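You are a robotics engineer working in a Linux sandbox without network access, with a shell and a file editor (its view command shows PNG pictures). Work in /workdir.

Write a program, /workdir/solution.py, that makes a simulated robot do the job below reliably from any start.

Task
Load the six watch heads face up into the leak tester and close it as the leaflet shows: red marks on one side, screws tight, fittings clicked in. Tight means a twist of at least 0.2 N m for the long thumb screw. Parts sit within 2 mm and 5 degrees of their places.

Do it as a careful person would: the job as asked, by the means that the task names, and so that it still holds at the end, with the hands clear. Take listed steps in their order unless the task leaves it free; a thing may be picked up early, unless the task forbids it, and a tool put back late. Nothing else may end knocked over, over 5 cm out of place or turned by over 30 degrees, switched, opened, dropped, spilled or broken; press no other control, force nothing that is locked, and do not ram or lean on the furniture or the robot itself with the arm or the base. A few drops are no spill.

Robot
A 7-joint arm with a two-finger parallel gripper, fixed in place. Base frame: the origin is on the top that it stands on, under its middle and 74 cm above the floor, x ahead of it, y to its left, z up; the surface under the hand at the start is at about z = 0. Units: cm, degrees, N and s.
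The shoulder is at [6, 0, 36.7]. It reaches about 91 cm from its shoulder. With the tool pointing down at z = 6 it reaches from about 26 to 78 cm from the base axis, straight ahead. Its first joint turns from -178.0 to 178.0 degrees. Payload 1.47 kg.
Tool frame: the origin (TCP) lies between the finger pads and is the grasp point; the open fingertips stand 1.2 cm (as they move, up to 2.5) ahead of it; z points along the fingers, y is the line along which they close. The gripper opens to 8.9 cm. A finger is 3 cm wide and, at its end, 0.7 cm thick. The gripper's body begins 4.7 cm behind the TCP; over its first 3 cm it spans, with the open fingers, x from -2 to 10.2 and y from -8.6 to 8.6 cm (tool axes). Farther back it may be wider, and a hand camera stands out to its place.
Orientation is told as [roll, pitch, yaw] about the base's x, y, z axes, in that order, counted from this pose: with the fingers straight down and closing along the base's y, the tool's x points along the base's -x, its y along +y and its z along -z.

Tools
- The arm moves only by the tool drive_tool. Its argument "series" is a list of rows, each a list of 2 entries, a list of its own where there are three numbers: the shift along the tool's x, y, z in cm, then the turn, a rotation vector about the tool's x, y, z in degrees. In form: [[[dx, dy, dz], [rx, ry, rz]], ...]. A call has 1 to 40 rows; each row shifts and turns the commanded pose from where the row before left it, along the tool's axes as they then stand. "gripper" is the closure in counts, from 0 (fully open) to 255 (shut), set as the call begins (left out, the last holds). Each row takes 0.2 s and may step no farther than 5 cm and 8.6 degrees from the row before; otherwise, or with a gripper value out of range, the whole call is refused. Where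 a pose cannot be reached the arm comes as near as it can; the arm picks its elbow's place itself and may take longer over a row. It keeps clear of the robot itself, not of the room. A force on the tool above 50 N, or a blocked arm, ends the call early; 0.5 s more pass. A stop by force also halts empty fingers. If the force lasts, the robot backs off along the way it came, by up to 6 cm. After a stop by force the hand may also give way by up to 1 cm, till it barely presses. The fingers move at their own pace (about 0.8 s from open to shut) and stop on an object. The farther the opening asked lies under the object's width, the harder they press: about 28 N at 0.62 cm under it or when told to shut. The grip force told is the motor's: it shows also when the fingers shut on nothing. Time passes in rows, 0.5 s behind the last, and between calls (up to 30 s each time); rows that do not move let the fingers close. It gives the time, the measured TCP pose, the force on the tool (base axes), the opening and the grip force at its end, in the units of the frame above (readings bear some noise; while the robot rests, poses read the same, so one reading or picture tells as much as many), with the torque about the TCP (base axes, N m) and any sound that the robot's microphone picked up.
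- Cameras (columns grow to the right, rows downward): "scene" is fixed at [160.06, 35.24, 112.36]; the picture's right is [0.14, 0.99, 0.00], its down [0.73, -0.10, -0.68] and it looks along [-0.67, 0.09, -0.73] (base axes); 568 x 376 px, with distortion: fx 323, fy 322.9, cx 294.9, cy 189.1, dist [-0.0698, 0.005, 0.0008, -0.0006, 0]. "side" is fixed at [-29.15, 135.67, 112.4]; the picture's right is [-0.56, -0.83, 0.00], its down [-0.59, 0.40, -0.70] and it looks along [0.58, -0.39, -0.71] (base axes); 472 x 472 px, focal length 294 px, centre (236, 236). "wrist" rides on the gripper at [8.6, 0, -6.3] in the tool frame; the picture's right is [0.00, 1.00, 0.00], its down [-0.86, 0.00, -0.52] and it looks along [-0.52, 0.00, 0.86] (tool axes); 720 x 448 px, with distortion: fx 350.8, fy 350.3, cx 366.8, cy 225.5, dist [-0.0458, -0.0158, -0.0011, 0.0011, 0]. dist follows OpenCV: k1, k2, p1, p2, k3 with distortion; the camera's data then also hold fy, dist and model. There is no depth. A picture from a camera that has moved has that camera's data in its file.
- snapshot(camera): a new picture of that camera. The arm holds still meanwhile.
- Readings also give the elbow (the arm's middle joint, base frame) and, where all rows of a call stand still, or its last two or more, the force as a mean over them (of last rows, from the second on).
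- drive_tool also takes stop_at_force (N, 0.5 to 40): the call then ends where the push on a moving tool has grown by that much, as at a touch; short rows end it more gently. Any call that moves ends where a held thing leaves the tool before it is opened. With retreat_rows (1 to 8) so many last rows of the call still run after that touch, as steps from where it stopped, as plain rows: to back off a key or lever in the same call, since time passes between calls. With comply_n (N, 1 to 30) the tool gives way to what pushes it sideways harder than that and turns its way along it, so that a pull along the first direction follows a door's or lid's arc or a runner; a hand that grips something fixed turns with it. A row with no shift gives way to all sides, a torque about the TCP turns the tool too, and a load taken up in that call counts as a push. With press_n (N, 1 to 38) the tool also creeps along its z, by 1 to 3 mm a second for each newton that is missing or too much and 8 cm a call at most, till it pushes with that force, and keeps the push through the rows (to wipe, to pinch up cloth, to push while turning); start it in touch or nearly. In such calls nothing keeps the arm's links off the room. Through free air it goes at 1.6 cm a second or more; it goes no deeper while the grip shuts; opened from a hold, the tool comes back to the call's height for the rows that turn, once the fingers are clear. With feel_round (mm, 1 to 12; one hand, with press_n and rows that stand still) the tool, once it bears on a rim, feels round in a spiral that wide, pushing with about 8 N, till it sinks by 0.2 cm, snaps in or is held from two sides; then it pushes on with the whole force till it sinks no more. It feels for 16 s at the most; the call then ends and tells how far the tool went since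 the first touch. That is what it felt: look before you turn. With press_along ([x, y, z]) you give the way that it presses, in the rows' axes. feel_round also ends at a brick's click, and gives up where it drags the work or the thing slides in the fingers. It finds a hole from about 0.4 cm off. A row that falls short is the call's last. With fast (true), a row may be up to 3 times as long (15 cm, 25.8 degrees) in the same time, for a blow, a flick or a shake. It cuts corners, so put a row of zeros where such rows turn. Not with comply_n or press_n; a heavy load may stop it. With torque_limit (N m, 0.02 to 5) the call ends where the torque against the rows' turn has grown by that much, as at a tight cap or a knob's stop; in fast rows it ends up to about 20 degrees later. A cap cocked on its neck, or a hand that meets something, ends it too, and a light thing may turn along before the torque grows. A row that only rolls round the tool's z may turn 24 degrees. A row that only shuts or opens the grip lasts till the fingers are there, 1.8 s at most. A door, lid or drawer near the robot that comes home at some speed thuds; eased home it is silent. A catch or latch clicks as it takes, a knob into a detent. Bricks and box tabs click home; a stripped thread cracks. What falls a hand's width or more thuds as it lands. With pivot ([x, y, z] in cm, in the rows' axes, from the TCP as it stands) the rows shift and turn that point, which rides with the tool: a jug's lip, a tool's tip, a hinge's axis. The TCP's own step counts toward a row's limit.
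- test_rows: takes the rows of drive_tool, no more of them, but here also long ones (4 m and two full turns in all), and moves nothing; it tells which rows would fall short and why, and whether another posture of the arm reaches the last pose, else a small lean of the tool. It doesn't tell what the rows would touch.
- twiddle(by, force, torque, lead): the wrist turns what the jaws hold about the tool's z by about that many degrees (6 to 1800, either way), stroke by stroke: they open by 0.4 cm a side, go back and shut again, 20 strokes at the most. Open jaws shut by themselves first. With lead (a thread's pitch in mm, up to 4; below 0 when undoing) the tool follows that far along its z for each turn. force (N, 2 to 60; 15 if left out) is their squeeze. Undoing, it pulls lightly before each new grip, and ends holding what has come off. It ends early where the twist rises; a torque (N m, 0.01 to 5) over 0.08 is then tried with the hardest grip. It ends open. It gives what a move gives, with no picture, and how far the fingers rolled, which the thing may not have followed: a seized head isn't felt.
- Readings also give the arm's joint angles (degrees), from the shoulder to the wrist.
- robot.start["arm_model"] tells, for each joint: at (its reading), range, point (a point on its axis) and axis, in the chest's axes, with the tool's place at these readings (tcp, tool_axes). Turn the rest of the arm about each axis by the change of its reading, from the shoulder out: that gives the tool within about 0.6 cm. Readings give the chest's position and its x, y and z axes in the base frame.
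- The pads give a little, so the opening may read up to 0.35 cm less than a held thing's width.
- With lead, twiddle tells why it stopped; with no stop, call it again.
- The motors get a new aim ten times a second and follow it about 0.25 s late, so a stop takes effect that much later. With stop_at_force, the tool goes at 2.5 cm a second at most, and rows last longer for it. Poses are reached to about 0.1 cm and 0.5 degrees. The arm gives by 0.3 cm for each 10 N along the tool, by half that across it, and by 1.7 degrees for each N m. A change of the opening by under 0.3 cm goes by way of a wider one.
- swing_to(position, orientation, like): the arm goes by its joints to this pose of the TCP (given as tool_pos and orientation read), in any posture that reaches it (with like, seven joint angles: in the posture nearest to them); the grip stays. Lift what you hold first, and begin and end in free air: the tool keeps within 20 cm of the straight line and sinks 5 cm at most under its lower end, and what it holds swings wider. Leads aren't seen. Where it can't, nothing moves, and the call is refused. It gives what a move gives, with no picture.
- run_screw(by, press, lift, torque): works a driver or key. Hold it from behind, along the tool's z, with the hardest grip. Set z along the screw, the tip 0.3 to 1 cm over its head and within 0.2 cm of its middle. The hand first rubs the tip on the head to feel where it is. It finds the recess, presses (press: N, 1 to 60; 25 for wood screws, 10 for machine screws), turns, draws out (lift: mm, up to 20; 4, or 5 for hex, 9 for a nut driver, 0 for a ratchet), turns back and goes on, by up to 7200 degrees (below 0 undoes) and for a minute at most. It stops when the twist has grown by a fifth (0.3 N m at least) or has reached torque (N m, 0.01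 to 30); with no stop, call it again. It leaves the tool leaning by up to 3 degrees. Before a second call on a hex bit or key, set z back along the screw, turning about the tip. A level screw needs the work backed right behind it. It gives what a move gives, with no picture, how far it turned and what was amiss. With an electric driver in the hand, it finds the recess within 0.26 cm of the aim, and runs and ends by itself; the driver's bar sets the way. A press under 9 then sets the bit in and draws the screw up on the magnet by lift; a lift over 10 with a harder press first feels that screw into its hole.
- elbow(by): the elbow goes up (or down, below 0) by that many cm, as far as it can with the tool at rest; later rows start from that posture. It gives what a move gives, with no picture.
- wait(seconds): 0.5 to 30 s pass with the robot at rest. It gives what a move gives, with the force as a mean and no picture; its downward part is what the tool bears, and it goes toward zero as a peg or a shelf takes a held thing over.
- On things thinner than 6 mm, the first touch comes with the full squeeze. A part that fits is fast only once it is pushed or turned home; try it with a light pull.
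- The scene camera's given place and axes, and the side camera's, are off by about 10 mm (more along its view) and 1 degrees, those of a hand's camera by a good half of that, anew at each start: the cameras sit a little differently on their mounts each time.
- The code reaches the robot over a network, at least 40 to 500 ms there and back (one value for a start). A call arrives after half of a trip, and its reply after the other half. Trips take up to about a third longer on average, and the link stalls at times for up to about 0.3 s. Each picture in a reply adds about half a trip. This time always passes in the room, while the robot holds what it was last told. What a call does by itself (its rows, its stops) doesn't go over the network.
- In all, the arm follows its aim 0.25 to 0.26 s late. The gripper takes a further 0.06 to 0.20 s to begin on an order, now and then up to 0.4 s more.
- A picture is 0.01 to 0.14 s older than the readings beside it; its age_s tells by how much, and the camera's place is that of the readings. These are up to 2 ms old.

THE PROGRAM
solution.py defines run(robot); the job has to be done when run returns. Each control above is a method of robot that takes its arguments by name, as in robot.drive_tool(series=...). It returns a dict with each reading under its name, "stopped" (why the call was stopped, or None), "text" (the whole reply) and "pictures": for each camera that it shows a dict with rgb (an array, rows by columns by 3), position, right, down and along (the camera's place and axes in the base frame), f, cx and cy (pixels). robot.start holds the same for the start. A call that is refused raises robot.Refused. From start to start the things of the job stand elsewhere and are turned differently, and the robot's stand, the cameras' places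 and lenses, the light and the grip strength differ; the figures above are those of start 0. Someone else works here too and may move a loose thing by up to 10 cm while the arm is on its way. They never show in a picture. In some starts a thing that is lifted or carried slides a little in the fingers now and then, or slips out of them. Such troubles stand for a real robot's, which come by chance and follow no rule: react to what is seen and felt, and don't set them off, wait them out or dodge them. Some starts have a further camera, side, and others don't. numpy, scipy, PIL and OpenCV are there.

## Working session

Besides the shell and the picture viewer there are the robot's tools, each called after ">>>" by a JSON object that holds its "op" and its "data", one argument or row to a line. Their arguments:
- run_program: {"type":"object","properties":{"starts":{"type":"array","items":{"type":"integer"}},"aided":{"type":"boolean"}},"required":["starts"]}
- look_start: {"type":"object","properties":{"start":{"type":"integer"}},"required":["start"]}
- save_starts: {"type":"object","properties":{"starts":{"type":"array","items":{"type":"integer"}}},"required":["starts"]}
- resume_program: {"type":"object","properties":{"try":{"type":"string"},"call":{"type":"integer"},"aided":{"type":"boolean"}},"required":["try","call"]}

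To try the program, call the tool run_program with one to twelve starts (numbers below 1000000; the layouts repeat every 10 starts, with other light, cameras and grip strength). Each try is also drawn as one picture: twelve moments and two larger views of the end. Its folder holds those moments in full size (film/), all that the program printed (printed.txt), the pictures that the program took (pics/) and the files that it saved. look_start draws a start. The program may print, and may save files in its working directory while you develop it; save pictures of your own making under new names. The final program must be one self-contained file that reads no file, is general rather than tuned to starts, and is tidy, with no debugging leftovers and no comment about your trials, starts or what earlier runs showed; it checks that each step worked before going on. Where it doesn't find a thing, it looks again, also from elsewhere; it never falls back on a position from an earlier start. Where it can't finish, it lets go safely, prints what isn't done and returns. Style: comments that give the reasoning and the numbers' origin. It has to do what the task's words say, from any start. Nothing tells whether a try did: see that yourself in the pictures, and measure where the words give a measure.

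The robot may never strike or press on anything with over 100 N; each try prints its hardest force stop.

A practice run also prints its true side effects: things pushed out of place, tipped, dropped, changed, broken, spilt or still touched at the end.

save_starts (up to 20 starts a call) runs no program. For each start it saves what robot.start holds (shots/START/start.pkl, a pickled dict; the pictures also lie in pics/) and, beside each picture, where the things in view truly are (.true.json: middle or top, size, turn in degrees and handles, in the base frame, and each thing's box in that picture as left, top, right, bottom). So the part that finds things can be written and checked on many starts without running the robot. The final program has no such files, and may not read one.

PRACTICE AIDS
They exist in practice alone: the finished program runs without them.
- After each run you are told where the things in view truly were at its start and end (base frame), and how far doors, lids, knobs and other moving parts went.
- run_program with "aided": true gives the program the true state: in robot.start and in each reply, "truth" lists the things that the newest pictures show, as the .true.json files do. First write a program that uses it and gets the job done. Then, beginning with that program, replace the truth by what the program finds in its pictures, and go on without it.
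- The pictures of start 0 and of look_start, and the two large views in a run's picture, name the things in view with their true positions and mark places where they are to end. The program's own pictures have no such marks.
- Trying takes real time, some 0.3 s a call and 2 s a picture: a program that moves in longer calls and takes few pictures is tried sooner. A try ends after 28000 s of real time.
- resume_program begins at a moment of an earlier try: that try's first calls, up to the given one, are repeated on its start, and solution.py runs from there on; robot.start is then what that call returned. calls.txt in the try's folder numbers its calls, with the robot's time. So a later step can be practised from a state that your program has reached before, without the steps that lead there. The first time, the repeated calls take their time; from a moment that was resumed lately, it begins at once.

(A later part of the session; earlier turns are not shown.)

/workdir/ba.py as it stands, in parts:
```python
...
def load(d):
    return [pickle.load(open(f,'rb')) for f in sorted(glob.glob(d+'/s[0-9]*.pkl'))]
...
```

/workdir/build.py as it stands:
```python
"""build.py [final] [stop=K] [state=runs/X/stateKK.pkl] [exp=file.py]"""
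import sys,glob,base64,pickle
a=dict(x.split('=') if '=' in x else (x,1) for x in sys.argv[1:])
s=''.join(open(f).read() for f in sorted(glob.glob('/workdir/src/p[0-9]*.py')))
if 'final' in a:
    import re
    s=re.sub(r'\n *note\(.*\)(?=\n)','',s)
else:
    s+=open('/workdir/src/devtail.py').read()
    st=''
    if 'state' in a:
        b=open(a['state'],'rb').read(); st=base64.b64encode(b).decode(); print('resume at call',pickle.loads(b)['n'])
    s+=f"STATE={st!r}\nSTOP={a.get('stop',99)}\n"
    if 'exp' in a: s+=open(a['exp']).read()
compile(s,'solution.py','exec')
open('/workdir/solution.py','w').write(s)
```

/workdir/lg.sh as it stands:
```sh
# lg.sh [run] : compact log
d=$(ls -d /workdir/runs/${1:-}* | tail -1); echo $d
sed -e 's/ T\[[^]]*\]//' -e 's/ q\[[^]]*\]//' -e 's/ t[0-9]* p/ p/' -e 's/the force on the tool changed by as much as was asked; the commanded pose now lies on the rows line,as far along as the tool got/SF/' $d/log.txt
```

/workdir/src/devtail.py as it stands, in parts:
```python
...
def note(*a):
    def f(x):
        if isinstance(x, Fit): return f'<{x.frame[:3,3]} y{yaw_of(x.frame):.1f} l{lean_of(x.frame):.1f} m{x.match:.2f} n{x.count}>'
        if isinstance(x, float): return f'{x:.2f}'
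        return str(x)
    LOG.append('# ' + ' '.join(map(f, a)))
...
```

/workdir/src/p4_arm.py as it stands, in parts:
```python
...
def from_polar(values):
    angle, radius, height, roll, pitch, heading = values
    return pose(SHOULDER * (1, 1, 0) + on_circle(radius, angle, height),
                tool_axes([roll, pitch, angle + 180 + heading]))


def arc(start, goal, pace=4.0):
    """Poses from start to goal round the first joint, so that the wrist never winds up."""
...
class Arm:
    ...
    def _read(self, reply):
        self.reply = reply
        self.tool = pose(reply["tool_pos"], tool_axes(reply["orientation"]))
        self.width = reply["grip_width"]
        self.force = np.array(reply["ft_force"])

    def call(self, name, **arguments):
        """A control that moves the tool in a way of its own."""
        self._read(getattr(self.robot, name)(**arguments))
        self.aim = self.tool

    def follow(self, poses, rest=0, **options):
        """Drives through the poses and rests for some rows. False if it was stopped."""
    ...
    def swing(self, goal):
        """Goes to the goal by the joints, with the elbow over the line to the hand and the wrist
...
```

```bash
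cd /workdir; cat src/p6_job.py
```

```text
# ----------------------------------------------------------------------------------------
# Handling parts
# ----------------------------------------------------------------------------------------

class Grip:
    """How a kind of part is held. width: between the pads. low: the fingers' lowest corner over
    the part's foot. play: how much wider the fingers open. draw: the lift that frees it from
    its holder. offset: the held wall's distance from the part's middle."""

    def __init__(self, width, low, play, draw, offset=0.0):
        self.width, self.low, self.play, self.draw, self.offset = width, low, play, draw, offset

    def tool(self, frame, yaw, pitch, side=1):
        """The tool's pose on a part. A pitched finger holds the part close to its low corner,
        so that little of its depth is lost."""
        edge = -np.clip(pitch / 12, -1, 1) * (self.low < 3)
        height = self.low + (FINGER_HALF - abs(edge)) * np.sin(np.radians(abs(pitch)))
        tool = hand_pose(frame[:3, 3] + UP * height, yaw, pitch)
        return tool @ pose([-edge, side * self.offset, -fingertip(self.width)])


GRIPS = {RACK: Grip(1.6, 0.68, 1.2, 1.5), HEAD: Grip(3.9, 0.33, 0.7, 1.5),
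         TUBE: Grip(0.6, 3.5, 1.2, 1.5, offset=5.29), LID: Grip(3.2, 1.8, 1.2, 1.5),
         SCREW: Grip(2.55, 5.6, 1.2, 7.0), PUMP: Grip(2.36, 5.8, 1.2, 2.0),
         VALVE: Grip(1.75, 1.4, 1.2, 2.0), GAUGE: Grip(4.1, 1.6, 1.0, 2.0)}

# Where to try a part that does not go in: twice on the spot, since the arm alone errs by
# 1 mm, then in rings about as far apart as the holes' play.
TRIES = [np.zeros(3)] * 2 + [on_circle(radius, angle) for radius, step in ((0.13, 90), (0.25, 45))
                             for angle in range(0, 360, step)]


class Handler(Bench):
    def crowding(self, tool, part):
        """A cost for having the open hand there; infinite if it touches or cannot get there."""
        grip = GRIPS[part.kind]
        if not (in_reach(tool) and in_reach(raised(tool, grip.draw + 1))):
            return np.inf
        room = gaps(carry(tool, hand_points(grip.width + grip.play)), self.solids(part))
        _, _, _, _, pitch, heading = polar(tool)
        if room.min() < 0.02:
            return np.inf
        return np.sum(np.clip(1 - room / 1.2, 0, 1) ** 2) + abs(pitch) / 2 + (heading / 90) ** 2

    def placing(self, part, in_hand, goal):
        """The best (cost, tool pose) that puts the part on the goal, or on a turn of it that
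        looks the same."""
        tools = [goal @ upright((0, 0, 0), yaw) @ inverse(in_hand)
                 for yaw in range(0, 360, part.kind.period or 10)]
        return min(((self.crowding(tool, part), tool) for tool in tools), key=lambda pair: pair[0])

    def plan(self, part, goal):
        """The grasp that is best for taking the part and for putting it on the goal."""
        grip, options = GRIPS[part.kind], []
        for pitch in (0, -5, 5, -10, 10, -15, 15, -20, 20, 25, 30, 35, 40):
            grasps = [grip.tool(part.frame, yaw, pitch, side) for yaw in range(0, 360, 10)
                      for side in ((1, -1) if grip.offset else (1,))]
            if part.kind is LID:                # its sockets stand on the boss's -x and +x
                grasps = [tool for tool in grasps if abs(tool[:3, 1] @ part.frame[:3, 0]) < 0.5]
            costs = [self.crowding(tool, part) for tool in grasps]
            for k in np.argsort(costs)[:12 if part.kind.period else 2]:
                if costs[k] < np.inf:
                    cost, _ = self.placing(part, inverse(grasps[k]) @ part.frame, goal)
                    options.append((costs[k] + cost, grasps[k]))
        cost, grasp = min(options, key=lambda pair: pair[0], default=(np.inf, None))
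        if cost == np.inf:
            raise Trouble(f"there is no way to hold the {part.kind.name}")
        return grasp

    def hover(self, tool, height):
        """The pose over this one from which to look, leaning as needed to stay in reach."""
        over = raised(tool, height)
        options = [over @ pose((0, 0, 0), turn((0, extra, 0))) for extra in (0, 5, -5, 10, -10)]
        return next(filter(in_reach, options), over)

    def spot(self, part, view, freedoms=None):
        """Brings a part's place up to date, if it shows near where it was."""
        fit = Fit(part.kind.outline, part.frame, [view], freedoms or part.kind.freedoms,
                  blockers=self.blockers(part))
        note("spot", part.kind.name, fit, fit.frame[:3, 3] - part.frame[:3, 3])
        if fit.match > SURE and fit.count > 20:
            part.frame = fit.frame
        return fit.match > SURE and fit.count > 20

    def reach_for(self, part, grasp):
        """Brings the open fingers round the part. False if it is not there."""
        arm, grip = self.arm, GRIPS[part.kind]
        in_hand = inverse(grasp) @ part.frame
        self.travel(self.hover(grasp, 6))
        arm.straighten()
        if not self.spot(part, self.look()):
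            return False
        grasp = part.frame @ inverse(in_hand)
        arm.fingers(grip.width + grip.play)
        arm.move(raised(grasp, 2.5))
        return arm.move(grasp, 0.4, stop_at_force=6)

    def take(self, part, goal):
        arm, grip = self.arm, GRIPS[part.kind]
        grasp = self.plan(part, goal)
        side = (inverse(grasp) @ part.frame)[1, 3]
        if not self.reach_for(part, grasp):
            raise Trouble("not there")
        arm.fingers(0)
        if abs(arm.width - grip.width) > 0.4:
            raise Trouble("wrong width")
        self.held, self.in_hand = part, inverse(arm.tool) @ part.frame
        self.in_hand[1, 3] = side               # the fingers centre it between them
        arm.rise(grip.draw, pace=1.0)

    def see_in_hand(self, view):
        """Measures how the held part has slid. Small round parts look alike all along the line
        of sight, so for them only the slide under their weight is fitted."""
        kind = self.held.kind
        frame = view.tool @ self.in_hand
        along, across = view.tool[:3, 0], view.tool[:3, 1]
        lever = frame[:3, 3] - carry(view.tool, (0, 0, fingertip(view.width) - 1))
        freedoms = [slide(UP, 0.3)]
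        if kind in (SCREW, PUMP):
            freedoms += [swivel(across, 1.5, lever)]
        if kind in (RACK, LID, TUBE):
            freedoms += [slide(np.cross(across, UP), 0.2), slide(across, 0.05),
                         swivel(across, 2, lever), swivel(along, 1, lever)] + kind.freedoms[2:]
        fits = [Fit(kind.bare, raised(frame, -drop), [view], freedoms, (5, 3, 2))
                for drop in (0, 0.3, 0.6, 0.9)]
        fit = max(fits, key=lambda fit: fit.match)
        note("held", fit, np.array([np.cross(across, UP), across, UP]) @ (fit.frame[:3, 3] - frame[:3, 3]), turn_vector(view.tool[:3, :3].T @ fit.frame[:3, :3] @ frame[:3, :3].T @ view.tool[:3, :3]))
        if fit.match > 0.45:
            self.in_hand = inverse(view.tool) @ fit.frame

    def held_frame(self):
        return self.arm.tool @ self.in_hand

    def steer(self, frame):
        """Brings the held part to this frame. The joints stick by 1 mm or so, and each small
        move shakes them loose, so the miss that is measured is made up for in small moves."""
        arm = self.arm
        arm.move(frame @ inverse(self.in_hand), 0.5)
        for _ in range(3):
            miss = (frame[:3, 3] - self.held_frame()[:3, 3]) * (1, 1, 0)
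            if np.linalg.norm(miss) < 0.06:
                break
            arm.move(shifted(arm.aim, 0.6 * miss))

    def sink(self, goal, pace=0.1):
        """Lowers the held part until it bears, and tells how high over the goal it stands.
        A stop on a chamfer eases the hand sideways, so it goes on while it gains."""
        height = np.inf
        while True:
            last, height = height, self.held_frame()[2, 3] - goal[2, 3]
            note("sink", self.held_frame()[:3, 3] - goal[:3, 3])
            if height < 0.12 or last - height < 0.08:
                return height
            self.arm.rise(-height - 0.4, pace=pace, stop_at_force=4)

    def bring(self, goal, entry):
        """Carries the held part to over the goal and gives the turn of the goal it is to take."""
        _, tool = self.placing(self.held, self.in_hand, goal)
        goal = tool @ self.in_hand
        self.travel(raised(tool, entry + 1.5))
        self.check_held()
        self.see_in_hand(self.look())
        return goal

    def check_held(self):
        if self.arm.width < GRIPS[self.held.kind].width - 0.4 or self.arm.reply["stopped"]:
            raise Trouble("lost")

    def enter(self, goal, entry, slack=0.0):
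        """Gets the held part onto the goal, whose hole or peg begins `entry` cm over it."""
        for offset in TRIES:
            self.steer(shifted(goal, offset + UP * (entry + 0.35)))
            if self.sink(goal) < 0.12 + slack:
                return
            self.see_in_hand(self.look())
            if self.held_frame()[2, 3] - goal[2, 3] < 0.12 + slack:
                return
            self.arm.rise(goal[2, 3] + entry + 0.35 - self.held_frame()[2, 3], pace=0.5)
        raise Trouble(f"the {self.held.kind.name} does not go in")

    def let_go(self, frame):
        """Opens a little, draws back, and looks at the part where it now stands."""
        arm, part = self.arm, self.held
        grip = GRIPS[part.kind]
        arm.fingers(grip.width + grip.play)
        part.frame, part.fitted, self.held = frame, True, None
        arm.rise(2.5, pace=1.0)
        arm.move(self.hover(arm.aim, 4), gripper=0, rest=1)
        view = self.look()
        self.spot(part, view)
        self.spot(self.base, view)


# ----------------------------------------------------------------------------------------
# The job
# ----------------------------------------------------------------------------------------

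CLOSED = FLOOR + TUBE_HEIGHT - LID_UNDER        # the height of the lid's foot on the tube
SCREW_START, SCREW_SEAT = 2.3, 1.7              # the tip's height, before and after turning


class Job(Handler):
    def fetch(self, kind, goal):
        part = min((p for p in self.parts if p.kind is kind and not p.fitted),
                   key=lambda p: apart(p.frame, goal))
        self.take(part, goal)

    def stack(self, kind, place, entry):
        goal = self.base.frame @ pose(place)
        self.fetch(kind, goal)
        goal = self.bring(goal, entry)
        self.enter(goal, entry)
        self.let_go(goal)

    def lid(self):
        return next(part for part in self.parts if part.kind is LID)

    def drop_screw(self, corner):
        hole = self.lid().frame @ pose((*corner, LID_TOP - 1.2))
        self.fetch(SCREW, hole)
        hole = self.bring(hole, 1.2)
        self.enter(hole, 1.2)
        bush = pose(carry(self.base.frame, (*corner, SCREW_START)), hole[:3, :3])
        self.steer(raised(bush, 0.5))
        self.sink(bush)
        self.held.corner = corner
        self.let_go(bush)

    def turn_screw(self, corner, by):
        arm = self.arm
        screw = next(p for p in self.parts if getattr(p, "corner", None) == corner)
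        grasp = GRIPS[SCREW].tool(raised(screw.frame, 0.4), azimuth(screw.frame[:3, 3]) + 180, 0)
        self.reach_for(screw, grasp)
        while by > 0:
            arm.call("twiddle", by=min(by, 1800), lead=1.0, torque=0.3)
            note(sorted(arm.reply))
            by -= 1800
            if arm.reply["stopped"]:
                break
        arm.rise(2.5, pace=1.0)
        arm.move(self.hover(arm.aim, 4), gripper=0, rest=1)
        self.spot(screw, self.look(), HEIGHT)

    def click_in(self, kind, x, top):
        arm = self.arm
        goal = self.lid().frame @ pose((x, 0, top - 0.65))
        self.fetch(kind, goal)
        goal = self.bring(goal, 0.65)
        self.enter(goal, 0.65, 0.3)
        arm.follow([], rest=10, press_n=18, press_along=(-arm.tool[2, :3]).tolist())
        arm.aim = arm.tool
        note("pressed", self.held_frame()[:3, 3] - goal[:3, 3], sorted(arm.reply))
        arm.rise(0.5, pace=0.1); arm.rise(0.5, pace=0.1, stop_at_force=4)
        note("pulled", self.held_frame()[:3, 3] - goal[:3, 3])
        self.let_go(raised(goal, -0.1))

    def steps(self):
        steps = [(self.find_base,), (self.survey,)]
        for level in (FLOOR, FLOOR + RACK_STEP):
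            steps.append((self.stack, RACK, UP * level, 0.7))
            steps += [(self.stack, HEAD, pocket + UP * level, 0.3) for pocket in POCKETS]
        steps.append((self.stack, TUBE, UP * FLOOR, 4.0))
        steps.append((self.stack, LID, UP * CLOSED, 0.6))
        steps += [(self.drop_screw, corner) for corner in CORNERS]
        steps += [(self.turn_screw, CORNERS[k], by) for k, by in ((0, 1980), (1, 3600), (0, 1800), (2, 3600), (3, 3600), (1, 360))]
        steps += [(self.click_in, PUMP, 4, 2.6), (self.click_in, VALVE, -4, 2.6), (self.click_in, GAUGE, 0, 3.2)]
        return steps
```

```bash
cd /workdir; cat dev.py sv.py; ls runs; ls runs/013_start5; cat runs/013_start5/printed.txt | head -60; nproc
```

```text
import pickle,glob,time
exec(''.join(open(f).read() for f in sorted(glob.glob('/workdir/src/p[0-9]*.py'))))
def note(*a): pass
np.set_printoptions(suppress=True,precision=3,linewidth=160)
def loadviews(d,mount=None):
    mount=np.eye(4) if mount is None else mount
    S=[pickle.load(open(f,'rb')) for f in sorted(glob.glob(d+'/s[0-9]*.pkl'))]
    return [View(s['pic'],s['w'],mount) for s in S]
def show(f): return f'{f.frame[:3,3]} yaw {yaw_of(f.frame):.2f} lean {lean_of(f.frame):.2f} match {f.match:.2f} n {f.count}'
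def overlay(view,items,sc=2,crop=None,blockers=()):
    im=cv2.resize(view.rgb[:,:,::-1].astype(np.uint8),None,fx=sc,fy=sc,interpolation=cv2.INTER_CUBIC)
    allq=[]
    for o,fr in items:
        rows=o.seen_from(carry(inverse(fr),view.camera[:3,3])); q=view.project(carry(fr,rows[:,:3])); allq.append(q[q[:,0]>-999])
        for p in ((q+.5)*sc-.5): cv2.circle(im,(int(round(p[0])),int(round(p[1]))),1,(255,0,255),-1)
        pts,seen,ac,n=view.edges(o,fr,2,blockers)
        for p in ((seen+.5)*sc-.5): cv2.circle(im,(int(round(p[0])),int(round(p[1]))),1,(0,255,0),-1)
    if crop:
        c=(np.vstack(allq).mean(0)*sc).astype(int); c=np.clip(c,crop//2,np.array(im.shape[1::-1])-crop//2)
        im=im[c[1]-crop//2:c[1]+crop//2,c[0]-crop//2:c[0]+crop//2]
    return im
def grid(ims,cols,out='/workdir/v/m.png'):
    ims=list(ims)
    while len(ims)%cols: ims.append(ims[0]*0)
    cv2.imwrite(out,np.vstack([np.hstack(ims[i:i+cols]) for i in range(0,len(ims),cols)]))
def rundir(n): return glob.glob('/workdir/runs/%03d_*'%n)[0]
def state(n,k=None):
    return pickle.load(open(sorted(glob.glob(rundir(n)+'/state%s.pkl'%('*' if k is None else '%02d'%k)))[-1],'rb'))
def rv(n,i,mount=None):
    s=pickle.load(open(f'{rundir(n)}/s{i:04d}.pkl','rb')); return View(s['pic'],s['w'],state(n)['st']['mount'] if mount is None else mount)
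def zoom(view,items,sc=4,size=360,gain=1.0,centre=None):
    v=View(view.lens,view.width,view.mount)
    c=view.project(np.array([items[0][1][:3,3]+UP*1 if centre is None else centre]))[0]
    M=np.array([[sc,0,size/2-sc*c[0]],[0,sc,size/2-sc*c[1]]])
    im=cv2.warpAffine((255*(view.rgb[:,:,::-1]/255)**(1/gain)).astype(np.uint8),M,(size,size),flags=cv2.INTER_CUBIC)
    for o,fr in items:
        rows=o.seen_from(carry(inverse(fr),view.camera[:3,3])); q=view.project(carry(fr,rows[:,:3]))
        for p in (q-c)*sc+size/2:
            if abs(p).max()<5000: cv2.circle(im,(int(round(p[0])),int(round(p[1]))),1,(255,0,255),-1)
        pts,seen,ac,n=view.edges(o,fr,2,())
        for p in (seen-c)*sc+size/2: cv2.circle(im,(int(round(p[0])),int(round(p[1]))),1,(0,255,0),-1)
    return im
import sys,pickle,cv2,numpy as np,glob
# sv.py run cols scale crop(l,t,r,b or -) numbers...
d=glob.glob('/workdir/runs/%03d_*'%int(sys.argv[1]))[0]; cols=int(sys.argv[2]); sc=float(sys.argv[3]); crop=sys.argv[4]
ims=[]
for n in sys.argv[5:]:
    im=pickle.load(open(f'{d}/s{int(n):04d}.pkl','rb'))['pic']['rgb'][:,:,::-1]
    if crop!='-':
        l,t,r,b=map(int,crop.split(',')); im=im[t:b,l:r]
    im=cv2.resize(im,None,fx=sc,fy=sc,interpolation=cv2.INTER_CUBIC if sc>1 else cv2.INTER_AREA).copy()
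    cv2.putText(im,n,(4,16),0,.55,(0,255,255),2); ims.append(im)
while len(ims)%cols: ims.append(ims[0]*0)
cv2.imwrite('/workdir/v/m.png',np.vstack([np.hstack(ims[i:i+cols]) for i in range(0,len(ims),cols)]))
002_start0
003_start0
004_start0
005_start2
006_start18
007_start18
008_start2
009_start2
010_start2
011_start2
012_start2
013_start0
013_start3
013_start4
013_start5
013_start6
013_start7
calls.txt
film
film.png
log.txt
pics
printed.txt
s0003.pkl
s0005.pkl
s0007.pkl
s0009.pkl
s0011.pkl
s0013.pkl
s0015.pkl
s0017.pkl
s0019.pkl
s0021.pkl
s0024.pkl
s0031.pkl
s0033.pkl
solution.py
state00.pkl
state01.pkl
state02.pkl
# === STEP 2 stack watch rack call 21 line 945, in bring
    self.check_held()
    ~~~~~~~~~~~~~~~^^
  File "solution.py", line 951, in check_held
    raise Trouble("lost")
<run_path>.Trouble: lost

2
```

View /workdir/start0/pics/000_scene.png

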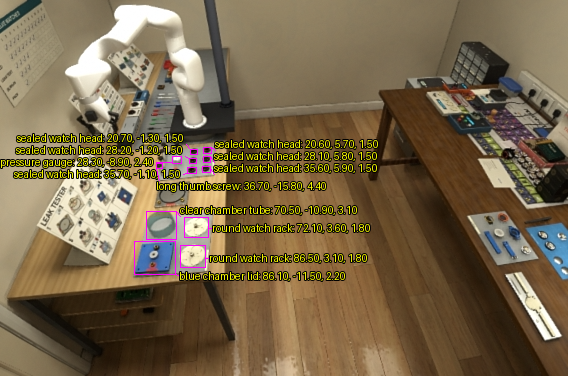

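```bash
cd /workdir; for r in 013_start0 013_start4; do echo $r; grep -v '^#' runs/$r/log.txt | grep -v snap | sed -e 's/ T\[[^]]*\]//' -e 's/ F\[[^]]*\]//' | head -32 | cut -c1-170; done; python3 -c "
import pickle
s=pickle.load(open('shots/0/start.pkl','rb')); print(s['arm_model'])"
```

```text
013_start0
1 drive {n1,g0} t1 p[40.77,-30.92,36.01] o[0.0,0.0,0.0] w8.87 q[-44,-2,2,114,0,68,138] 
2 swing {position: [38.85251951748882,-29.26964231679328,36.0],orientation: [0.0,24.999999999999996,138.30086031482128],like: [-41.69913968517875,0,0,120,0,40,-2.84217094
4 drive {n16} t9 p[50.81,-10.0,16.73] o[-0.2,19.9,-131.5] w8.87 q[-1,11,-16,135,42,33,-101] 
6 drive {n12} t12 p[50.24,-5.75,15.41] o[-0.2,0.1,-66.4] w8.87 q[6,13,-13,133,5,34,-125] 
8 drive {n19} t17 p[54.45,-9.8,13.64] o[0.0,-0.1,168.7] w8.87 q[19,26,-31,122,22,38,-16] 
10 drive {n19} t22 p[48.98,-11.94,15.32] o[0.1,-0.1,43.7] w8.87 q[45,26,-60,132,36,41,95] 
12 drive {n12} t25 p[51.81,-9.74,13.96] o[0.2,10.0,108.9] w8.87 q[41,25,-49,133,20,28,49] 
14 drive {n14} t29 p[30.57,-5.91,23.09] o[0.3,10.0,-164.1] w8.87 q[26,-66,-51,170,-49,62,3] 
16 drive {n12} t32 p[28.75,-10.65,23.1] o[0.0,10.0,125.7] w8.87 q[10,-55,-36,171,-43,57,63] 
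18 drive {n16} t36 p[76.54,-6.87,23.27] o[-0.1,19.9,-150.7] w8.87 q[136,-57,-124,77,-40,52,-18] 
20 drive {n12} t40 p[76.48,-7.19,23.48] o[0.1,20.0,139.4] w8.87 q[153,-47,-144,76,-48,55,63] 
22 drive {n8} t54 p[72.24,3.7,9.77] o[-0.2,0.0,170.0] w8.87 q[157,-64,-138,71,-44,61,34] 
Traceback (most recent call last):
  File "solution.py", line 1115, in run
    steps[k][0](*steps[k][1:])
    ~~~~~~~~~~~^^^^^^^^^^^^^^^
  File "solution.py", line 994, in stack
    self.fetch(kind, goal)
    ~~~~~~~~~~^^^^^^^^^^^^
  File "solution.py", line 990, in fetch
    self.take(part, goal)
    ~~~~~~~~~^^^^^^^^^^^^
  File "solution.py", line 886, in take
    if not self.reach_for(part, grasp):
           ~~~~~~~~~~~~~~^^^^^^^^^^^^^
  File "solution.py", line 874, in reach_for
    arm.straighten()
    ~~~~~~~~~~~~~~^^
  File "solution.py", line 658, in straighten
    self.swing(self.aim)
    ~~~~~~~~~~^^^^^^^^^^
  File "solution.py", line 649, in swing
013_start4
1 drive {n3,g0} t1 p[45.18,-19.14,36.0] o[0.0,-0.1,0.0] w8.9 q[-30,-8,3,120,0,68,154] 
2 swing {position: [45.52687602729721,-19.329409497516387,36.0],orientation: [0.0,24.999999999999996,153.9404694116344],like: [-26.05953058836559,0,0,120,0,40,-0.0]} t5 p
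4 drive {n13} t9 p[51.04,-9.76,16.85] o[-0.1,20.3,-131.1] w8.9 q[-7,11,-10,135,41,32,-100] 
6 drive {n12} t12 p[50.23,-5.43,15.46] o[0.1,0.0,-66.2] w8.9 q[0,12,-7,134,3,34,-123] 
8 drive {n19} t16 p[54.61,-9.46,13.73] o[0.2,-0.2,169.0] w8.9 q[13,24,-24,122,16,37,-11] 
10 drive {n19} t21 p[49.1,-11.57,15.42] o[0.1,0.0,44.1] w8.9 q[40,22,-54,132,29,38,100] 
12 drive {n12} t24 p[52.01,-9.48,13.98] o[0.2,9.9,109.2] w8.9 q[35,22,-42,133,13,27,55] 
14 drive {n14} t28 p[30.39,-5.83,23.04] o[0.0,10.1,-164.2] w8.9 q[22,-62,-47,171,-44,58,-1] 
16 drive {n12} t31 p[28.63,-10.75,23.07] o[0.0,9.9,125.8] w8.9 q[4,-53,-30,172,-37,54,59] 
18 drive {n16} t35 p[76.53,-6.67,23.47] o[-0.2,20.0,-150.7] w8.9 q[10,45,-28,77,41,52,-60] 
20 drive {n12} t38 p[76.46,-7.22,23.46] o[0.0,20.0,139.4] w8.9 q[31,54,-52,77,36,50,20] 
22 drive {n8} t52 p[72.75,0.99,9.77] o[0.2,0.1,170.0] w8.9 q[23,62,-36,70,37,59,-6] 
23 swing {position: [72.74173398824674,0.846948222963247,9.779090833947008],orientation: [0.0,0.0,170.0],like: [0.7270406562475721,0,0,120,0,40,10.727040656247567]} t53 p
25 drive {n1,g173} t55 p[72.77,0.86,9.82] o[0.1,-0.2,170.0] w2.9 q[1,56,0,71,0,53,11] 
26 drive {n1} t56 p[72.99,0.81,6.62] o[-0.1,0.4,170.0] w2.9 q[1,59,0,70,0,50,10] 
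27 drive {n7,sf6} t58 p[72.76,0.82,3.74] o[0.0,0.0,170.0] w2.9 q[1,63,0,69,0,48,10] 
28 drive {n1,g255} t59 p[72.76,0.83,3.74] o[0.0,0.0,170.0] w1.55 q[1,63,0,69,0,48,10] 
29 drive {n2} t60 p[72.71,0.9,5.3] o[0.0,0.0,170.0] w1.55 q[1,61,0,70,0,49,11] 
30 drive {n11} t62 p[50.97,-9.01,6.47] o[0.1,-0.1,170.4] w1.55 q[-10,28,-2,130,2,22,-3] 
32 drive {n3} t64 p[51.06,-9.04,5.32] o[0.1,-0.2,170.3] w1.55 q[-10,30,-1,130,2,21,-3] 
33 drive {n15,sf4} t68 p[51.05,-9.01,4.35] o[0.0,0.0,170.1] w1.55 q[-10,32,-1,129,2,19,-3] stopped in row 15: the force on the tool changed by as much as was asked; the c
34 drive {n1,g173} t69 p[51.06,-9.01,4.34] o[0.0,0.0,170.1] w2.82 q[-10,32,-1,129,2,19,-3] 
35 drive {n3} t70 p[50.97,-9.01,6.79] o[0.0,0.0,170.1] w2.82 q[-10,28,-2,130,2,22,-3] 
36 drive {n3,g0} t71 p[50.97,-9.08,10.76] o[-0.1,0.0,170.1] w8.89 q[-10,21,-2,131,2,28,-3] 
38 drive {n8} t75 p[34.9,-0.9,9.79] o[0.0,0.2,179.7] w8.89 q[-4,1,2,166,0,13,-1] 
40 drive {n1,g123} t77 p[34.88,-0.86,9.79] o[0.0,0.2,-179.8] w4.63 q[-4,1,2,166,0,13,-2] 
41 drive {n1} t77 p[34.88,-0.82,6.31] o[0.0,0.1,-179.8] w4.63 q[-3,11,1,164,-2,5,0] 
42 drive {n7,sf6} t79 p[34.92,-0.73,3.76] o[0.0,0.2,-179.8] w4.63 q[-2,18,0,163,-3,-2,0] 
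43 drive {n1,g255} t81 p[34.89,-0.73,3.77] o[0.0,0.2,-179.8] w3.92 q[-2,18,0,163,-3,-2,0] 
44 drive {n2} t82 p[34.93,-0.79,5.17] o[0.0,0.2,-179.8] w3.92 q[-3,14,0,164,-3,2,0] 
45 drive {n11} t85 p[51.06,-11.8,5.95] o[0.1,0.1,120.4] w3.92 q[-4,30,-9,128,12,22,37] 
47 drive {n3} t86 p[51.03,-11.75,4.78] o[0.1,0.1,120.5] w3.92 q[-5,32,-8,128,12,21,36] 
{'at': [-44.45, -1.02, 2.73, 117.59, 0.04, 63.43, 138.25], 'range': [[-175.0, 175.0], [-116.0, 118.0], [-175.0, 175.0], [-3.0, 181.0], [-175.0, 175.0], [-95.0, 178.0], [-175.0, 175.0]], 'point': [[6.0, 0.0, 0.0], [6.0, 0.0, 0.0], [5.63, 0.37, 29.3], [9.55, -3.13, 29.39], [34.99, -25.82, 21.0], [34.99, -25.82, 21.0], [40.66, -30.88, 11.3]], 'axis': [[0.0, 0.0, 1.0], [0.7003, 0.7139, 0.0], [-0.0127, 0.0125, 0.9998], [0.6655, 0.7464, -0.0008], [0.6674, -0.5955, -0.4473], [0.6657, 0.7462, -0.0001], [-0.0001, -0.0001, -1.0]], 'slides': [False, False, False, False, False, False, False], 'tcp': [40.66, -30.89, -3.68], 'tool_axes': [[-1.0, -0.0002, 0.0001], [-0.0002, 1.0, -0.0001], [-0.0001, -0.0001, -1.0]]}
```

```bash
cd /workdir; grep -n -i 'twidd' runs/01[012]*/log.txt | cut -c1-420
```

```text
runs/010_start2/log.txt:40:200 twidd {by: 720,lead: 1.0,torque: 0.25} t418 p[28.56,-41.33,11.23] o[-0.6,0.1,-61.4] F[0.1,0.5,-0.2] T[0.03,0.04,0.01] w3.82 q[-12,34,-49,126,42,38,151] fingers rolled: 720.0 | strokes: 5
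runs/010_start2/log.txt:43:202 twidd {by: 720,lead: 1.0,torque: 0.25} t468 p[28.55,-41.39,10.99] o[0.5,0.4,-61.5] F[0.1,0.0,-0.1] T[0.02,-0.02,0.01] w3.82 q[-9,37,-52,125,47,42,147] fingers rolled: 720.0 | strokes: 5
runs/010_start2/log.txt:46:204 twidd {by: 720,lead: 1.0,torque: 0.25} t518 p[28.5,-41.4,10.82] o[1.1,0.1,-61.4] F[0.4,-0.3,0.0] T[-0.04,0.01,0.0] w3.82 q[-9,38,-53,125,49,42,146] fingers rolled: 720.0 | strokes: 5
runs/010_start2/log.txt:49:206 twidd {by: 720,lead: 1.0,torque: 0.25} t565 p[28.48,-41.43,10.76] o[-0.2,-1.6,62.1] F[-0.4,0.2,-0.4] T[0.01,0.01,0.02] w3.82 q[-30,27,-32,126,28,34,35] fingers rolled: 474.0 | strokes: 5 | stopped: the twist at the wrist rose to the torque asked for
runs/012_start2/log.txt:195:281 twidd {by: 1800,lead: 1.0,torque: 0.3} t571 p[39.38,-30.53,10.49] o[-0.7,0.1,-63.7] F[0.4,-1.3,0.5] T[0.0,0.01,-0.01] w3.85 q[10,33,-50,129,44,37,170] fingers rolled: 1100.0 | strokes: 7
runs/012_start2/log.txt:197:282 twidd {by: 180,lead: 1.0,torque: 0.3} t588 p[39.39,-30.57,10.44] o[-0.5,0.1,-63.5] F[-0.2,1.1,0.4] T[0.01,0.03,0.01] w3.85 q[12,35,-52,129,47,38,168] fingers rolled: 180.0 | strokes: 2
runs/012_start2/log.txt:212:292 twidd {by: 1800,lead: 1.0,torque: 0.3} t673 p[28.6,-41.39,10.51] o[0.2,-0.7,-81.8] F[-0.2,0.1,0.2] T[-0.01,0.01,0.01] w3.82 q[-5,40,-56,125,53,42,164] fingers rolled: 1100.0 | strokes: 7
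runs/012_start2/log.txt:214:293 twidd {by: 1800,lead: 1.0,torque: 0.3} t734 p[28.63,-41.46,10.29] o[0.1,-0.6,-82.4] F[-0.4,-0.4,1.0] T[0.01,0.0,-0.01] w3.82 q[-5,42,-56,125,54,43,164] fingers rolled: 900.0 | strokes: 6
runs/012_start2/log.txt:226:300 twidd {by: 1800,lead: 1.0,torque: 0.3} t750 p[30.37,-39.99,16.74] o[0.1,-0.6,-103.1] F[0.1,0.0,-1.3] T[0.02,-0.03,-0.04] w0.0 q[-56,14,-3,129,1,37,-136] fingers rolled: 0.0 | strokes: 0 | stopped: the jaws are shut,and hold nothing
runs/012_start2/log.txt:239:309 twidd {by: 1800,lead: 1.0,torque: 0.3} t826 p[39.39,-41.36,10.54] o[0.0,-0.7,-61.5] F[0.4,-0.1,0.0] T[0.0,-0.03,0.03] w3.85 q[-6,45,-49,112,48,46,159] fingers rolled: 1090.0 | strokes: 7
runs/012_start2/log.txt:241:310 twidd {by: 1800,lead: 1.0,torque: 0.3} t886 p[39.37,-41.27,10.33] o[-0.8,-0.8,-61.5] F[-0.1,0.3,-1.0] T[0.01,-0.03,-0.02] w3.85 q[-5,46,-50,112,48,46,160] fingers rolled: 900.0 | strokes: 6
runs/012_start2/log.txt:256:320 twidd {by: 1800,lead: 1.0,torque: 0.3} t972 p[28.54,-30.57,10.44] o[0.1,0.2,-74.2] F[-0.8,1.2,-0.5] T[-0.01,-0.01,-0.01] w3.84 q[11,25,-59,144,46,30,167] fingers rolled: 1100.0 | strokes: 7
runs/012_start2/log.txt:258:321 twidd {by: 1800,lead: 1.0,torque: 0.3} t1032 p[28.51,-30.59,10.3] o[0.7,0.1,-74.3] F[-0.1,0.4,-0.3] T[0.02,0.01,0.04] w3.84 q[11,26,-59,144,49,31,165] fingers rolled: 900.0 | strokes: 6
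runs/012_start2/log.txt:274:331 twidd {by: 360,lead: 1.0,torque: 0.3} t1079 p[28.58,-41.35,10.07] o[0.1,0.1,52.5] F[-0.1,0.0,1.0] T[-0.02,-0.01,-0.01] w3.83 q[-31,28,-29,127,25,31,48] fingers rolled: 225.0 | strokes: 4 | stopped: the twist at the wrist rose to the torque asked for
```

```bash
cd /workdir; cat > e3.py <<'EOF'
def experiment(job):
    arm = job.arm
    def up():
        try: arm.call("elbow", by=20)
        except Exception as e: note('refused', e)
    arm.swing(from_polar([-10, 44, 20, 0, 0, 0]))
    arm.follow(arc(arm.aim, from_polar([-10, 44, 20, 0, 0, -125])), rest=1)
    up()
    arm.follow(arc(arm.aim, from_polar([-10, 44, 20, 0, 0, 125])), rest=1)
    up()
    arm.follow(arc(arm.aim, from_polar([-10, 25, 23, 0, 10, 35])), rest=1)
    up()
    arm.follow(arc(arm.aim, from_polar([-10, 25, 23, 0, 10, -35])), rest=1)
    up()
    arm.follow(arc(arm.aim, from_polar([-10, 70, 23, 0, 20, 35])), rest=1)
    up()
    arm.follow(arc(arm.aim, from_polar([-10, 44, 15, 0, 0, 0])), rest=1)
    up()
    for k in range(2):
        for s in (1, -1, -1, 1):
            arm._read(arm.robot.drive_tool(series=[[[0,0,0],[0,0,24*s]]]*5))
    arm.aim = arm.tool
    arm.swing(from_polar([-10, 44, 15, 0, 0, 0]))
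    for k in range(2):
        for s in (1, -1, -1, 1):
            arm._read(arm.robot.drive_tool(series=[[[0,0,0.005*s],[0,0,20*s]]]*6))
EOF
python3 build.py stop=0 exp=e3.py
```

```text
(no output)
```

>>> {"op": "run_program", "data": {
  "starts": [0],
  "aided": true
}}

```text
start 0: the program ran to its end; ended at 62 s after 30 calls; force stops 0; side effects: none; picture: runs/014_start0/film.png
truly, at the start (base frame, cm): round watch rack middle [86.5, 3.1, 1.8], turned 178.0 degrees; round watch rack middle [72.1, 3.6, 1.8], turned 178.0 degrees; clear chamber tube middle [70.5, -10.9, 3.1], turned 178.0 degrees; blue chamber lid middle [86.1, -11.5, 2.2], turned 178.0 degrees; sealed watch head middle [35.6, 5.9, 1.5], turned -109.0 degrees; sealed watch head middle [28.1, 5.8, 1.5], turned -86.0 degrees; sealed watch head middle [20.6, 5.7, 1.5], turned -63.0 degrees; sealed watch head middle [35.7, -1.1, 1.5], turned -40.0 degrees; sealed watch head middle [28.2, -1.2, 1.5], turned -17.0 degrees; sealed watch head middle [20.7, -1.3, 1.5], turned 6.0 degrees; long thumb screw middle [36.7, -15.8, 4.4], turned -179.0 degrees; long thumb screw middle [31.1, -15.9, 4.4], turned -179.0 degrees; long thumb screw middle [25.5, -16.0, 4.4], turned -179.0 degrees; long thumb screw middle [19.9, -16.0, 4.4], turned -179.0 degrees; pressure gauge middle [28.3, -8.9, 2.4], turned -179.0 degrees; red bleed valve middle [35.8, -8.8, 2.3], turned -179.0 degrees
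truly, at the end (base frame, cm): round watch rack middle [86.5, 3.1, 1.8], turned 178.0 degrees; round watch rack middle [72.1, 3.6, 1.8], turned 178.0 degrees; clear chamber tube middle [70.5, -10.9, 3.1], turned 178.0 degrees; blue chamber lid middle [86.1, -11.5, 2.2], turned 178.0 degrees; sealed watch head middle [35.6, 5.9, 1.5], turned -109.0 degrees; sealed watch head middle [28.1, 5.8, 1.5], turned -86.0 degrees; sealed watch head middle [20.6, 5.7, 1.5], turned -63.0 degrees; sealed watch head middle [35.7, -1.1, 1.5], turned -40.0 degrees; sealed watch head middle [28.2, -1.2, 1.5], turned -17.0 degrees; sealed watch head middle [20.7, -1.3, 1.5], turned 6.0 degrees; long thumb screw middle [31.1, -15.9, 4.4], turned -179.0 degrees; long thumb screw middle [25.5, -16.0, 4.4], turned -179.0 degrees; long thumb screw middle [19.9, -16.0, 4.4], turned -179.0 degrees; pressure gauge middle [28.3, -8.9, 2.4], turned -179.0 degrees; red bleed valve middle [35.8, -8.8, 2.3], turned -179.0 degrees; black hand pump middle [20.8, -9.0, 4.8], turned -179.0 degrees
```

```bash
cd /workdir; d=$(ls -d runs/* | tail -1); sed -e 's/ T\[[^]]*\]//' -e 's/ F\[[^]]*\]//' -e 's/{position[^}]*}//' $d/log.txt | cut -c1-260
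```

```text
1 swing  t4 p[49.35,-7.6,19.99] o[0.2,0.0,170.0] w8.87 q[-15,6,5,133,-1,41,1] 
2 drive {n17} t8 p[49.36,-7.65,20.01] o[0.1,-0.1,45.1] w8.87 q[-7,6,-3,133,1,41,124] 
3 elbow {by: 20} t8 p[49.36,-7.65,20.01] o[0.1,-0.1,45.2] w8.87 q[-7,6,-3,133,1,41,124] out of reach,approached as far as the arm can: row 1
4 drive {n33} t16 p[49.31,-7.72,20.03] o[-0.1,0.0,-65.0] w8.87 q[-19,6,9,133,-1,41,-124] 
5 elbow {by: 20} t17 p[49.31,-7.72,20.03] o[-0.1,0.0,-65.0] w8.87 q[-19,6,9,133,-1,41,-124] out of reach,approached as far as the arm can: row 1
6 drive {n13} t20 p[30.66,-4.15,22.93] o[0.4,10.0,-154.9] w8.87 q[-23,-48,12,174,20,48,-53] 
7 elbow {by: 20} t21 p[30.67,-4.14,22.93] o[0.3,10.0,-154.9] w8.87 q[-23,-48,12,174,20,48,-53] out of reach,approached as far as the arm can: row 1
8 drive {n10} t24 p[30.61,-4.41,22.95] o[-0.2,10.1,134.9] w8.87 q[-36,-55,37,173,32,52,16] 
9 elbow {by: 20} t25 p[30.6,-4.41,22.92] o[-0.1,10.0,135.0] w8.87 q[-21,-50,19,174,12,46,30] out of reach,approached as far as the arm can: row 1
10 drive {n13} t28 p[75.19,-12.02,22.81] o[-0.1,19.9,-154.9] w8.87 q[-28,42,21,81,-2,43,-38] 
11 elbow {by: 20} t29 p[75.15,-12.03,22.86] o[-0.1,20.0,-155.0] w8.87 q[-18,40,7,81,12,43,-46] out of reach,approached as far as the arm can: row 1
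12 drive {n8} t31 p[49.06,-7.73,15.26] o[0.0,-0.2,169.9] w8.87 q[-3,12,-7,135,2,33,-2] 
13 elbow {by: 20} t32 p[49.09,-7.73,15.25] o[0.0,-0.2,169.9] w8.87 q[-3,12,-7,135,2,34,-2] out of reach,approached as far as the arm can: row 1
14 drive {n5} t34 p[49.07,-7.76,15.18] o[0.0,0.0,49.7] w8.87 q[12,12,-22,135,8,33,114] 
15 drive {n5} t36 p[49.08,-7.76,15.18] o[0.2,0.1,169.9] w8.87 q[-4,12,-6,136,2,33,-2] 
16 drive {n5} t37 p[49.12,-7.76,15.22] o[-0.1,0.1,-70.0] w8.87 q[-19,12,8,135,-3,33,-118] 
17 drive {n5} t39 p[49.03,-7.72,15.16] o[-0.1,0.0,169.4] w8.87 q[-4,12,-6,136,2,33,-2] 
18 drive {n5} t40 p[49.02,-7.78,15.19] o[-0.1,0.2,49.5] w8.87 q[12,12,-21,136,8,33,115] 
19 drive {n5} t42 p[49.1,-7.8,15.2] o[0.0,-0.2,170.0] w8.87 q[-4,12,-6,135,2,33,-2] 
20 drive {n5} t44 p[49.06,-7.69,15.1] o[0.0,-0.1,-69.9] w8.87 q[-19,12,9,136,-3,33,-118] 
21 drive {n5} t46 p[49.05,-7.8,15.22] o[-0.2,0.0,169.4] w8.87 q[-4,12,-6,135,2,33,-2] 
22 swing  t46 p[49.29,-7.68,14.95] o[-0.1,0.0,169.8] w8.87 q[-9,12,-1,135,0,33,0] 
23 drive {n6} t48 p[49.34,-7.67,14.9] o[0.2,-0.1,49.8] w8.87 q[7,13,-16,135,7,33,115] 
24 drive {n6} t50 p[49.3,-7.65,15.05] o[-0.1,0.1,170.4] w8.87 q[-9,12,-1,135,1,33,-1] 
25 drive {n6} t52 p[49.33,-7.6,15.02] o[0.0,0.0,-69.9] w8.87 q[-24,12,14,135,-5,33,-116] 
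26 drive {n6} t54 p[49.31,-7.6,15.01] o[-0.1,0.0,170.0] w8.87 q[-8,12,-2,135,1,33,-1] 
27 drive {n6} t56 p[49.32,-7.65,14.96] o[0.0,0.0,49.9] w8.87 q[8,13,-18,135,7,33,115] 
28 drive {n6} t58 p[49.3,-7.62,15.05] o[0.1,0.2,170.2] w8.87 q[-8,12,-2,135,1,33,-1] 
29 drive {n6} t60 p[49.35,-7.6,15.02] o[0.0,-0.1,-69.9] w8.87 q[-23,12,13,135,-5,33,-116] 
30 drive {n6} t61 p[49.35,-7.68,15.0] o[-0.2,-0.1,169.7] w8.87 q[-7,12,-3,135,2,33,-1] 
```

```bash
cd /workdir; sh lg.sh 012 | sed -n '/STEP 22/,$p' | cut -c1-330 | head -70
```

```text
# === STEP 22 click_in hand pump call 334
335 drive {n16} p[67.29,-36.9,15.33] o[0.0,5.1,149.7] F[-0.2,-0.5,-0.8] w8.86 
336 snap
#T sealed watch head [34.0, -33.1, 3.8] yaw 51.0 tilt 0 z [3.3, 4.4]
# spot hand pump <[ 67.29 -36.73   0.8 ] y-0.0 l0.0 m0.96 n75> [-0.04 -0.01  0.  ]
337 drive {n1,g152} p[67.27,-36.91,15.31] o[0.0,5.1,149.7] F[0.1,0.0,0.3] w3.59 
338 drive {n1} p[67.28,-36.85,11.84] o[0.0,5.1,149.7] F[0.1,-0.3,0.2] w3.59 
339 drive {n7,sf6} p[67.12,-36.77,9.24] o[0.0,5.1,149.7] F[0.2,-0.2,0.0] w3.59 
340 drive {n1,g255} p[67.14,-36.76,9.25] o[0.0,5.1,149.7] F[-0.3,0.2,-0.3] w2.38 
341 drive {n3} p[67.19,-36.76,11.24] o[0.0,5.1,149.7] F[0.2,-0.4,-0.2] w2.38 
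342 drive {n13} p[37.78,-35.96,18.11] o[0.0,4.8,129.7] F[-0.5,0.4,-0.2] w2.38 
343 snap
#T black hand pump [37.9, -36.0, 13.6] yaw -22.0 tilt 1 z [9.7, 17.6]
# held <[ 37.88 -36.07   9.73] y-20.0 l0.0 m0.60 n80> [-0.03  0.    0.04] [ 0.    0.22 -0.  ]
344 drive {n3} p[37.92,-35.98,16.99] o[0.0,4.8,129.7] F[0.8,-0.2,-0.8] w2.38 
# sink [ 0.01 -0.03  1.03]
345 drive {n15,sf4} p[37.96,-36.0,16.0] o[0.5,4.9,129.7] F[-0.9,0.1,1.2] w2.38 stopped in row 13: SF
# sink [ 0.01 -0.11  0.04]
346 drive {n10,press_n: 18,press_along: [-0.08541692313736747,-0.008694642595847839,0.9963073584150002]} p[37.91,-36.04,15.89] o[-0.2,5.1,129.4] F[-7.4,5.1,17.3] w2.38 heard: snap
# pressed [ 0.06 -0.11 -0.07] ['chest axes', 'chest position', 'elbow', 'finger_force', 'ft_force', 'grip_width', 'heard', 'joint angles', "joints allow a turn about the tool's z of", 'mean force', 'orientation', 'pictures', 'stopped', 'text', 'time', 'tool_pos', 'truth', 'wrist_torque']
347 drive {n6} p[37.88,-35.99,15.87] o[-0.1,5.1,129.3] F[-4.1,2.3,6.7] w2.38 
348 drive {n6,sf4} p[37.88,-35.99,15.87] o[-0.1,5.0,129.3] F[-2.2,-0.1,1.6] w2.38 stopped in row 2: SF
# pulled [ 0.   -0.05 -0.09]
349 drive {n1,g152} p[37.87,-35.98,15.87] o[-0.1,5.0,129.4] F[-0.5,0.9,0.6] w3.6 
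350 drive {n3} p[37.96,-35.98,18.45] o[-0.1,5.1,129.4] F[-1.1,-0.4,-0.5] w3.6 
351 drive {n3,g0} p[38.06,-35.91,22.31] o[0.2,4.9,129.3] F[-0.3,0.5,0.1] w8.88 
352 snap
#T black hand pump [38.0, -36.1, 11.4] yaw -22.0 tilt 0 z [7.5, 15.4]
# spot hand pump <[ 37.91 -36.12   7.45] y-20.0 l0.0 m0.74 n73> [-0.05 -0.1   0.  ]
# spot tester base <[ 33.97 -35.97   0.  ] y0.1 l0.0 m1.00 n1> [-0.    0.05  0.  ]
# === STEP 23 click_in bleed valve call 352
353 drive {n8} p[52.42,-35.89,10.54] o[0.2,-0.3,139.9] F[0.0,0.2,-0.3] w8.88 
354 snap
# spot bleed valve <[ 52.3  -36.09   0.8 ] y-0.0 l0.0 m0.98 n54> [-0.05 -0.04  0.  ]
355 drive {n1,g169} p[52.41,-35.89,10.52] o[0.2,-0.3,139.9] F[0.3,0.3,-0.1] w3.0 
356 drive {n1} p[52.17,-35.92,6.96] o[0.2,-0.4,139.9] F[-0.2,-0.1,-0.2] w3.0 
357 drive {n7,sf6} p[52.33,-35.96,4.53] o[0.2,-0.3,139.9] F[0.2,0.4,0.2] w3.0 
358 drive {n1,g255} p[52.32,-35.96,4.51] o[0.2,-0.3,139.9] F[-0.3,0.5,0.7] w1.75 
359 drive {n3} p[52.34,-35.99,6.63] o[0.2,-0.3,139.9] F[0.2,0.6,0.6] w1.75 
360 drive {n14} p[29.85,-36.0,13.37] o[0.8,-0.5,90.0] F[0.2,-1.0,-1.0] w1.75 
361 snap
#T red bleed valve [29.8, -36.1, 11.1] yaw -52.0 tilt 1 z [9.7, 12.6]
# held <[ 29.76 -36.1    9.68] y-49.9 l0.6 m0.93 n28> [ 0.   -0.   -0.02] [-0. -0. -0.]
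362 drive {n3} p[29.99,-35.86,12.36] o[0.8,-0.5,90.1] F[-0.2,-1.1,-0.2] w1.75 
363 drive {n1} p[29.98,-35.86,12.35] o[0.8,-0.5,90.0] F[0.6,-0.3,0.3] w1.75 
364 drive {n1} p[30.11,-36.01,12.38] o[0.8,-0.5,90.0] F[0.0,0.3,0.4] w1.75 
365 drive {n1} p[30.09,-35.98,12.36] o[0.8,-0.5,90.0] F[-0.8,-0.6,0.5] w1.75 
# sink [ 0.07 -0.01  1.08]
366 drive {n15,sf4} p[30.03,-35.96,11.79] o[0.8,-0.5,90.0] F[0.6,0.1,0.8] w1.75 stopped in row 8: SF
# sink [0.01 0.01 0.51]
367 drive {n10,sf4} p[30.03,-35.96,11.78] o[0.8,-0.5,90.0] F[0.6,-0.5,-1.7] w1.75 stopped in row 4: SF
# sink [0.01 0.01 0.5 ]
368 snap
#T red bleed valve [30.0, -36.1, 9.5] yaw -52.0 tilt 1 z [8.1, 11.0]
# held <[ 29.92 -36.08   8.06] y-49.9 l0.4 m0.93 n28> [0. 0. 0.] [ 0. -0. -0.]
369 drive {n1} p[30.01,-35.95,12.32] o[0.8,-0.5,90.1] F[0.2,-0.3,-0.4] w1.75 
370 drive {n1} p[30.13,-35.86,12.3] o[0.8,-0.5,90.1] F[0.4,0.1,0.5] w1.75 
371 drive {n1} p[30.01,-35.85,12.37] o[0.8,-0.5,90.0] F[0.8,-0.7,0.3] w1.75 
372 drive {n1} p[30.02,-35.97,12.39] o[0.8,-0.5,90.0] F[0.1,0.4,0.1] w1.75 
# sink [ 0.   -0.    1.12]
373 drive {n16,sf4} p[30.03,-35.98,11.78] o[0.8,-0.5,90.0] F[-0.2,0.4,2.0] w1.75 stopped in row 10: SF
# sink [ 0.01 -0.01  0.51]
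374 drive {n10,sf4} p[30.03,-35.98,11.78] o[0.8,-0.4,90.0] F[0.8,0.0,-0.5] w1.75 stopped in row 3: SF
# sink [ 0.01 -0.02  0.51]
375 snap
# held <[ 29.92 -36.12   8.07] y-49.9 l0.0 m0.93 n28> [0. 0. 0.] [-0. -0.  0.]
376 drive {n1} p[30.01,-35.98,12.34] o[0.8,-0.5,90.1] F[-0.9,-0.2,-0.2] w1.75 
377 drive {n1} p[30.22,-35.89,12.29] o[0.8,-0.5,90.1] F[0.3,0.0,0.3] w1.75 
378 drive {n1} p[30.12,-35.88,12.26] o[0.8,-0.5,90.1] F[-0.6,-0.1,1.1] w1.75 
379 drive {n1} p[30.13,-35.9,12.27] o[0.8,-0.5,90.0] F[-0.1,0.4,-0.6] w1.75 
```

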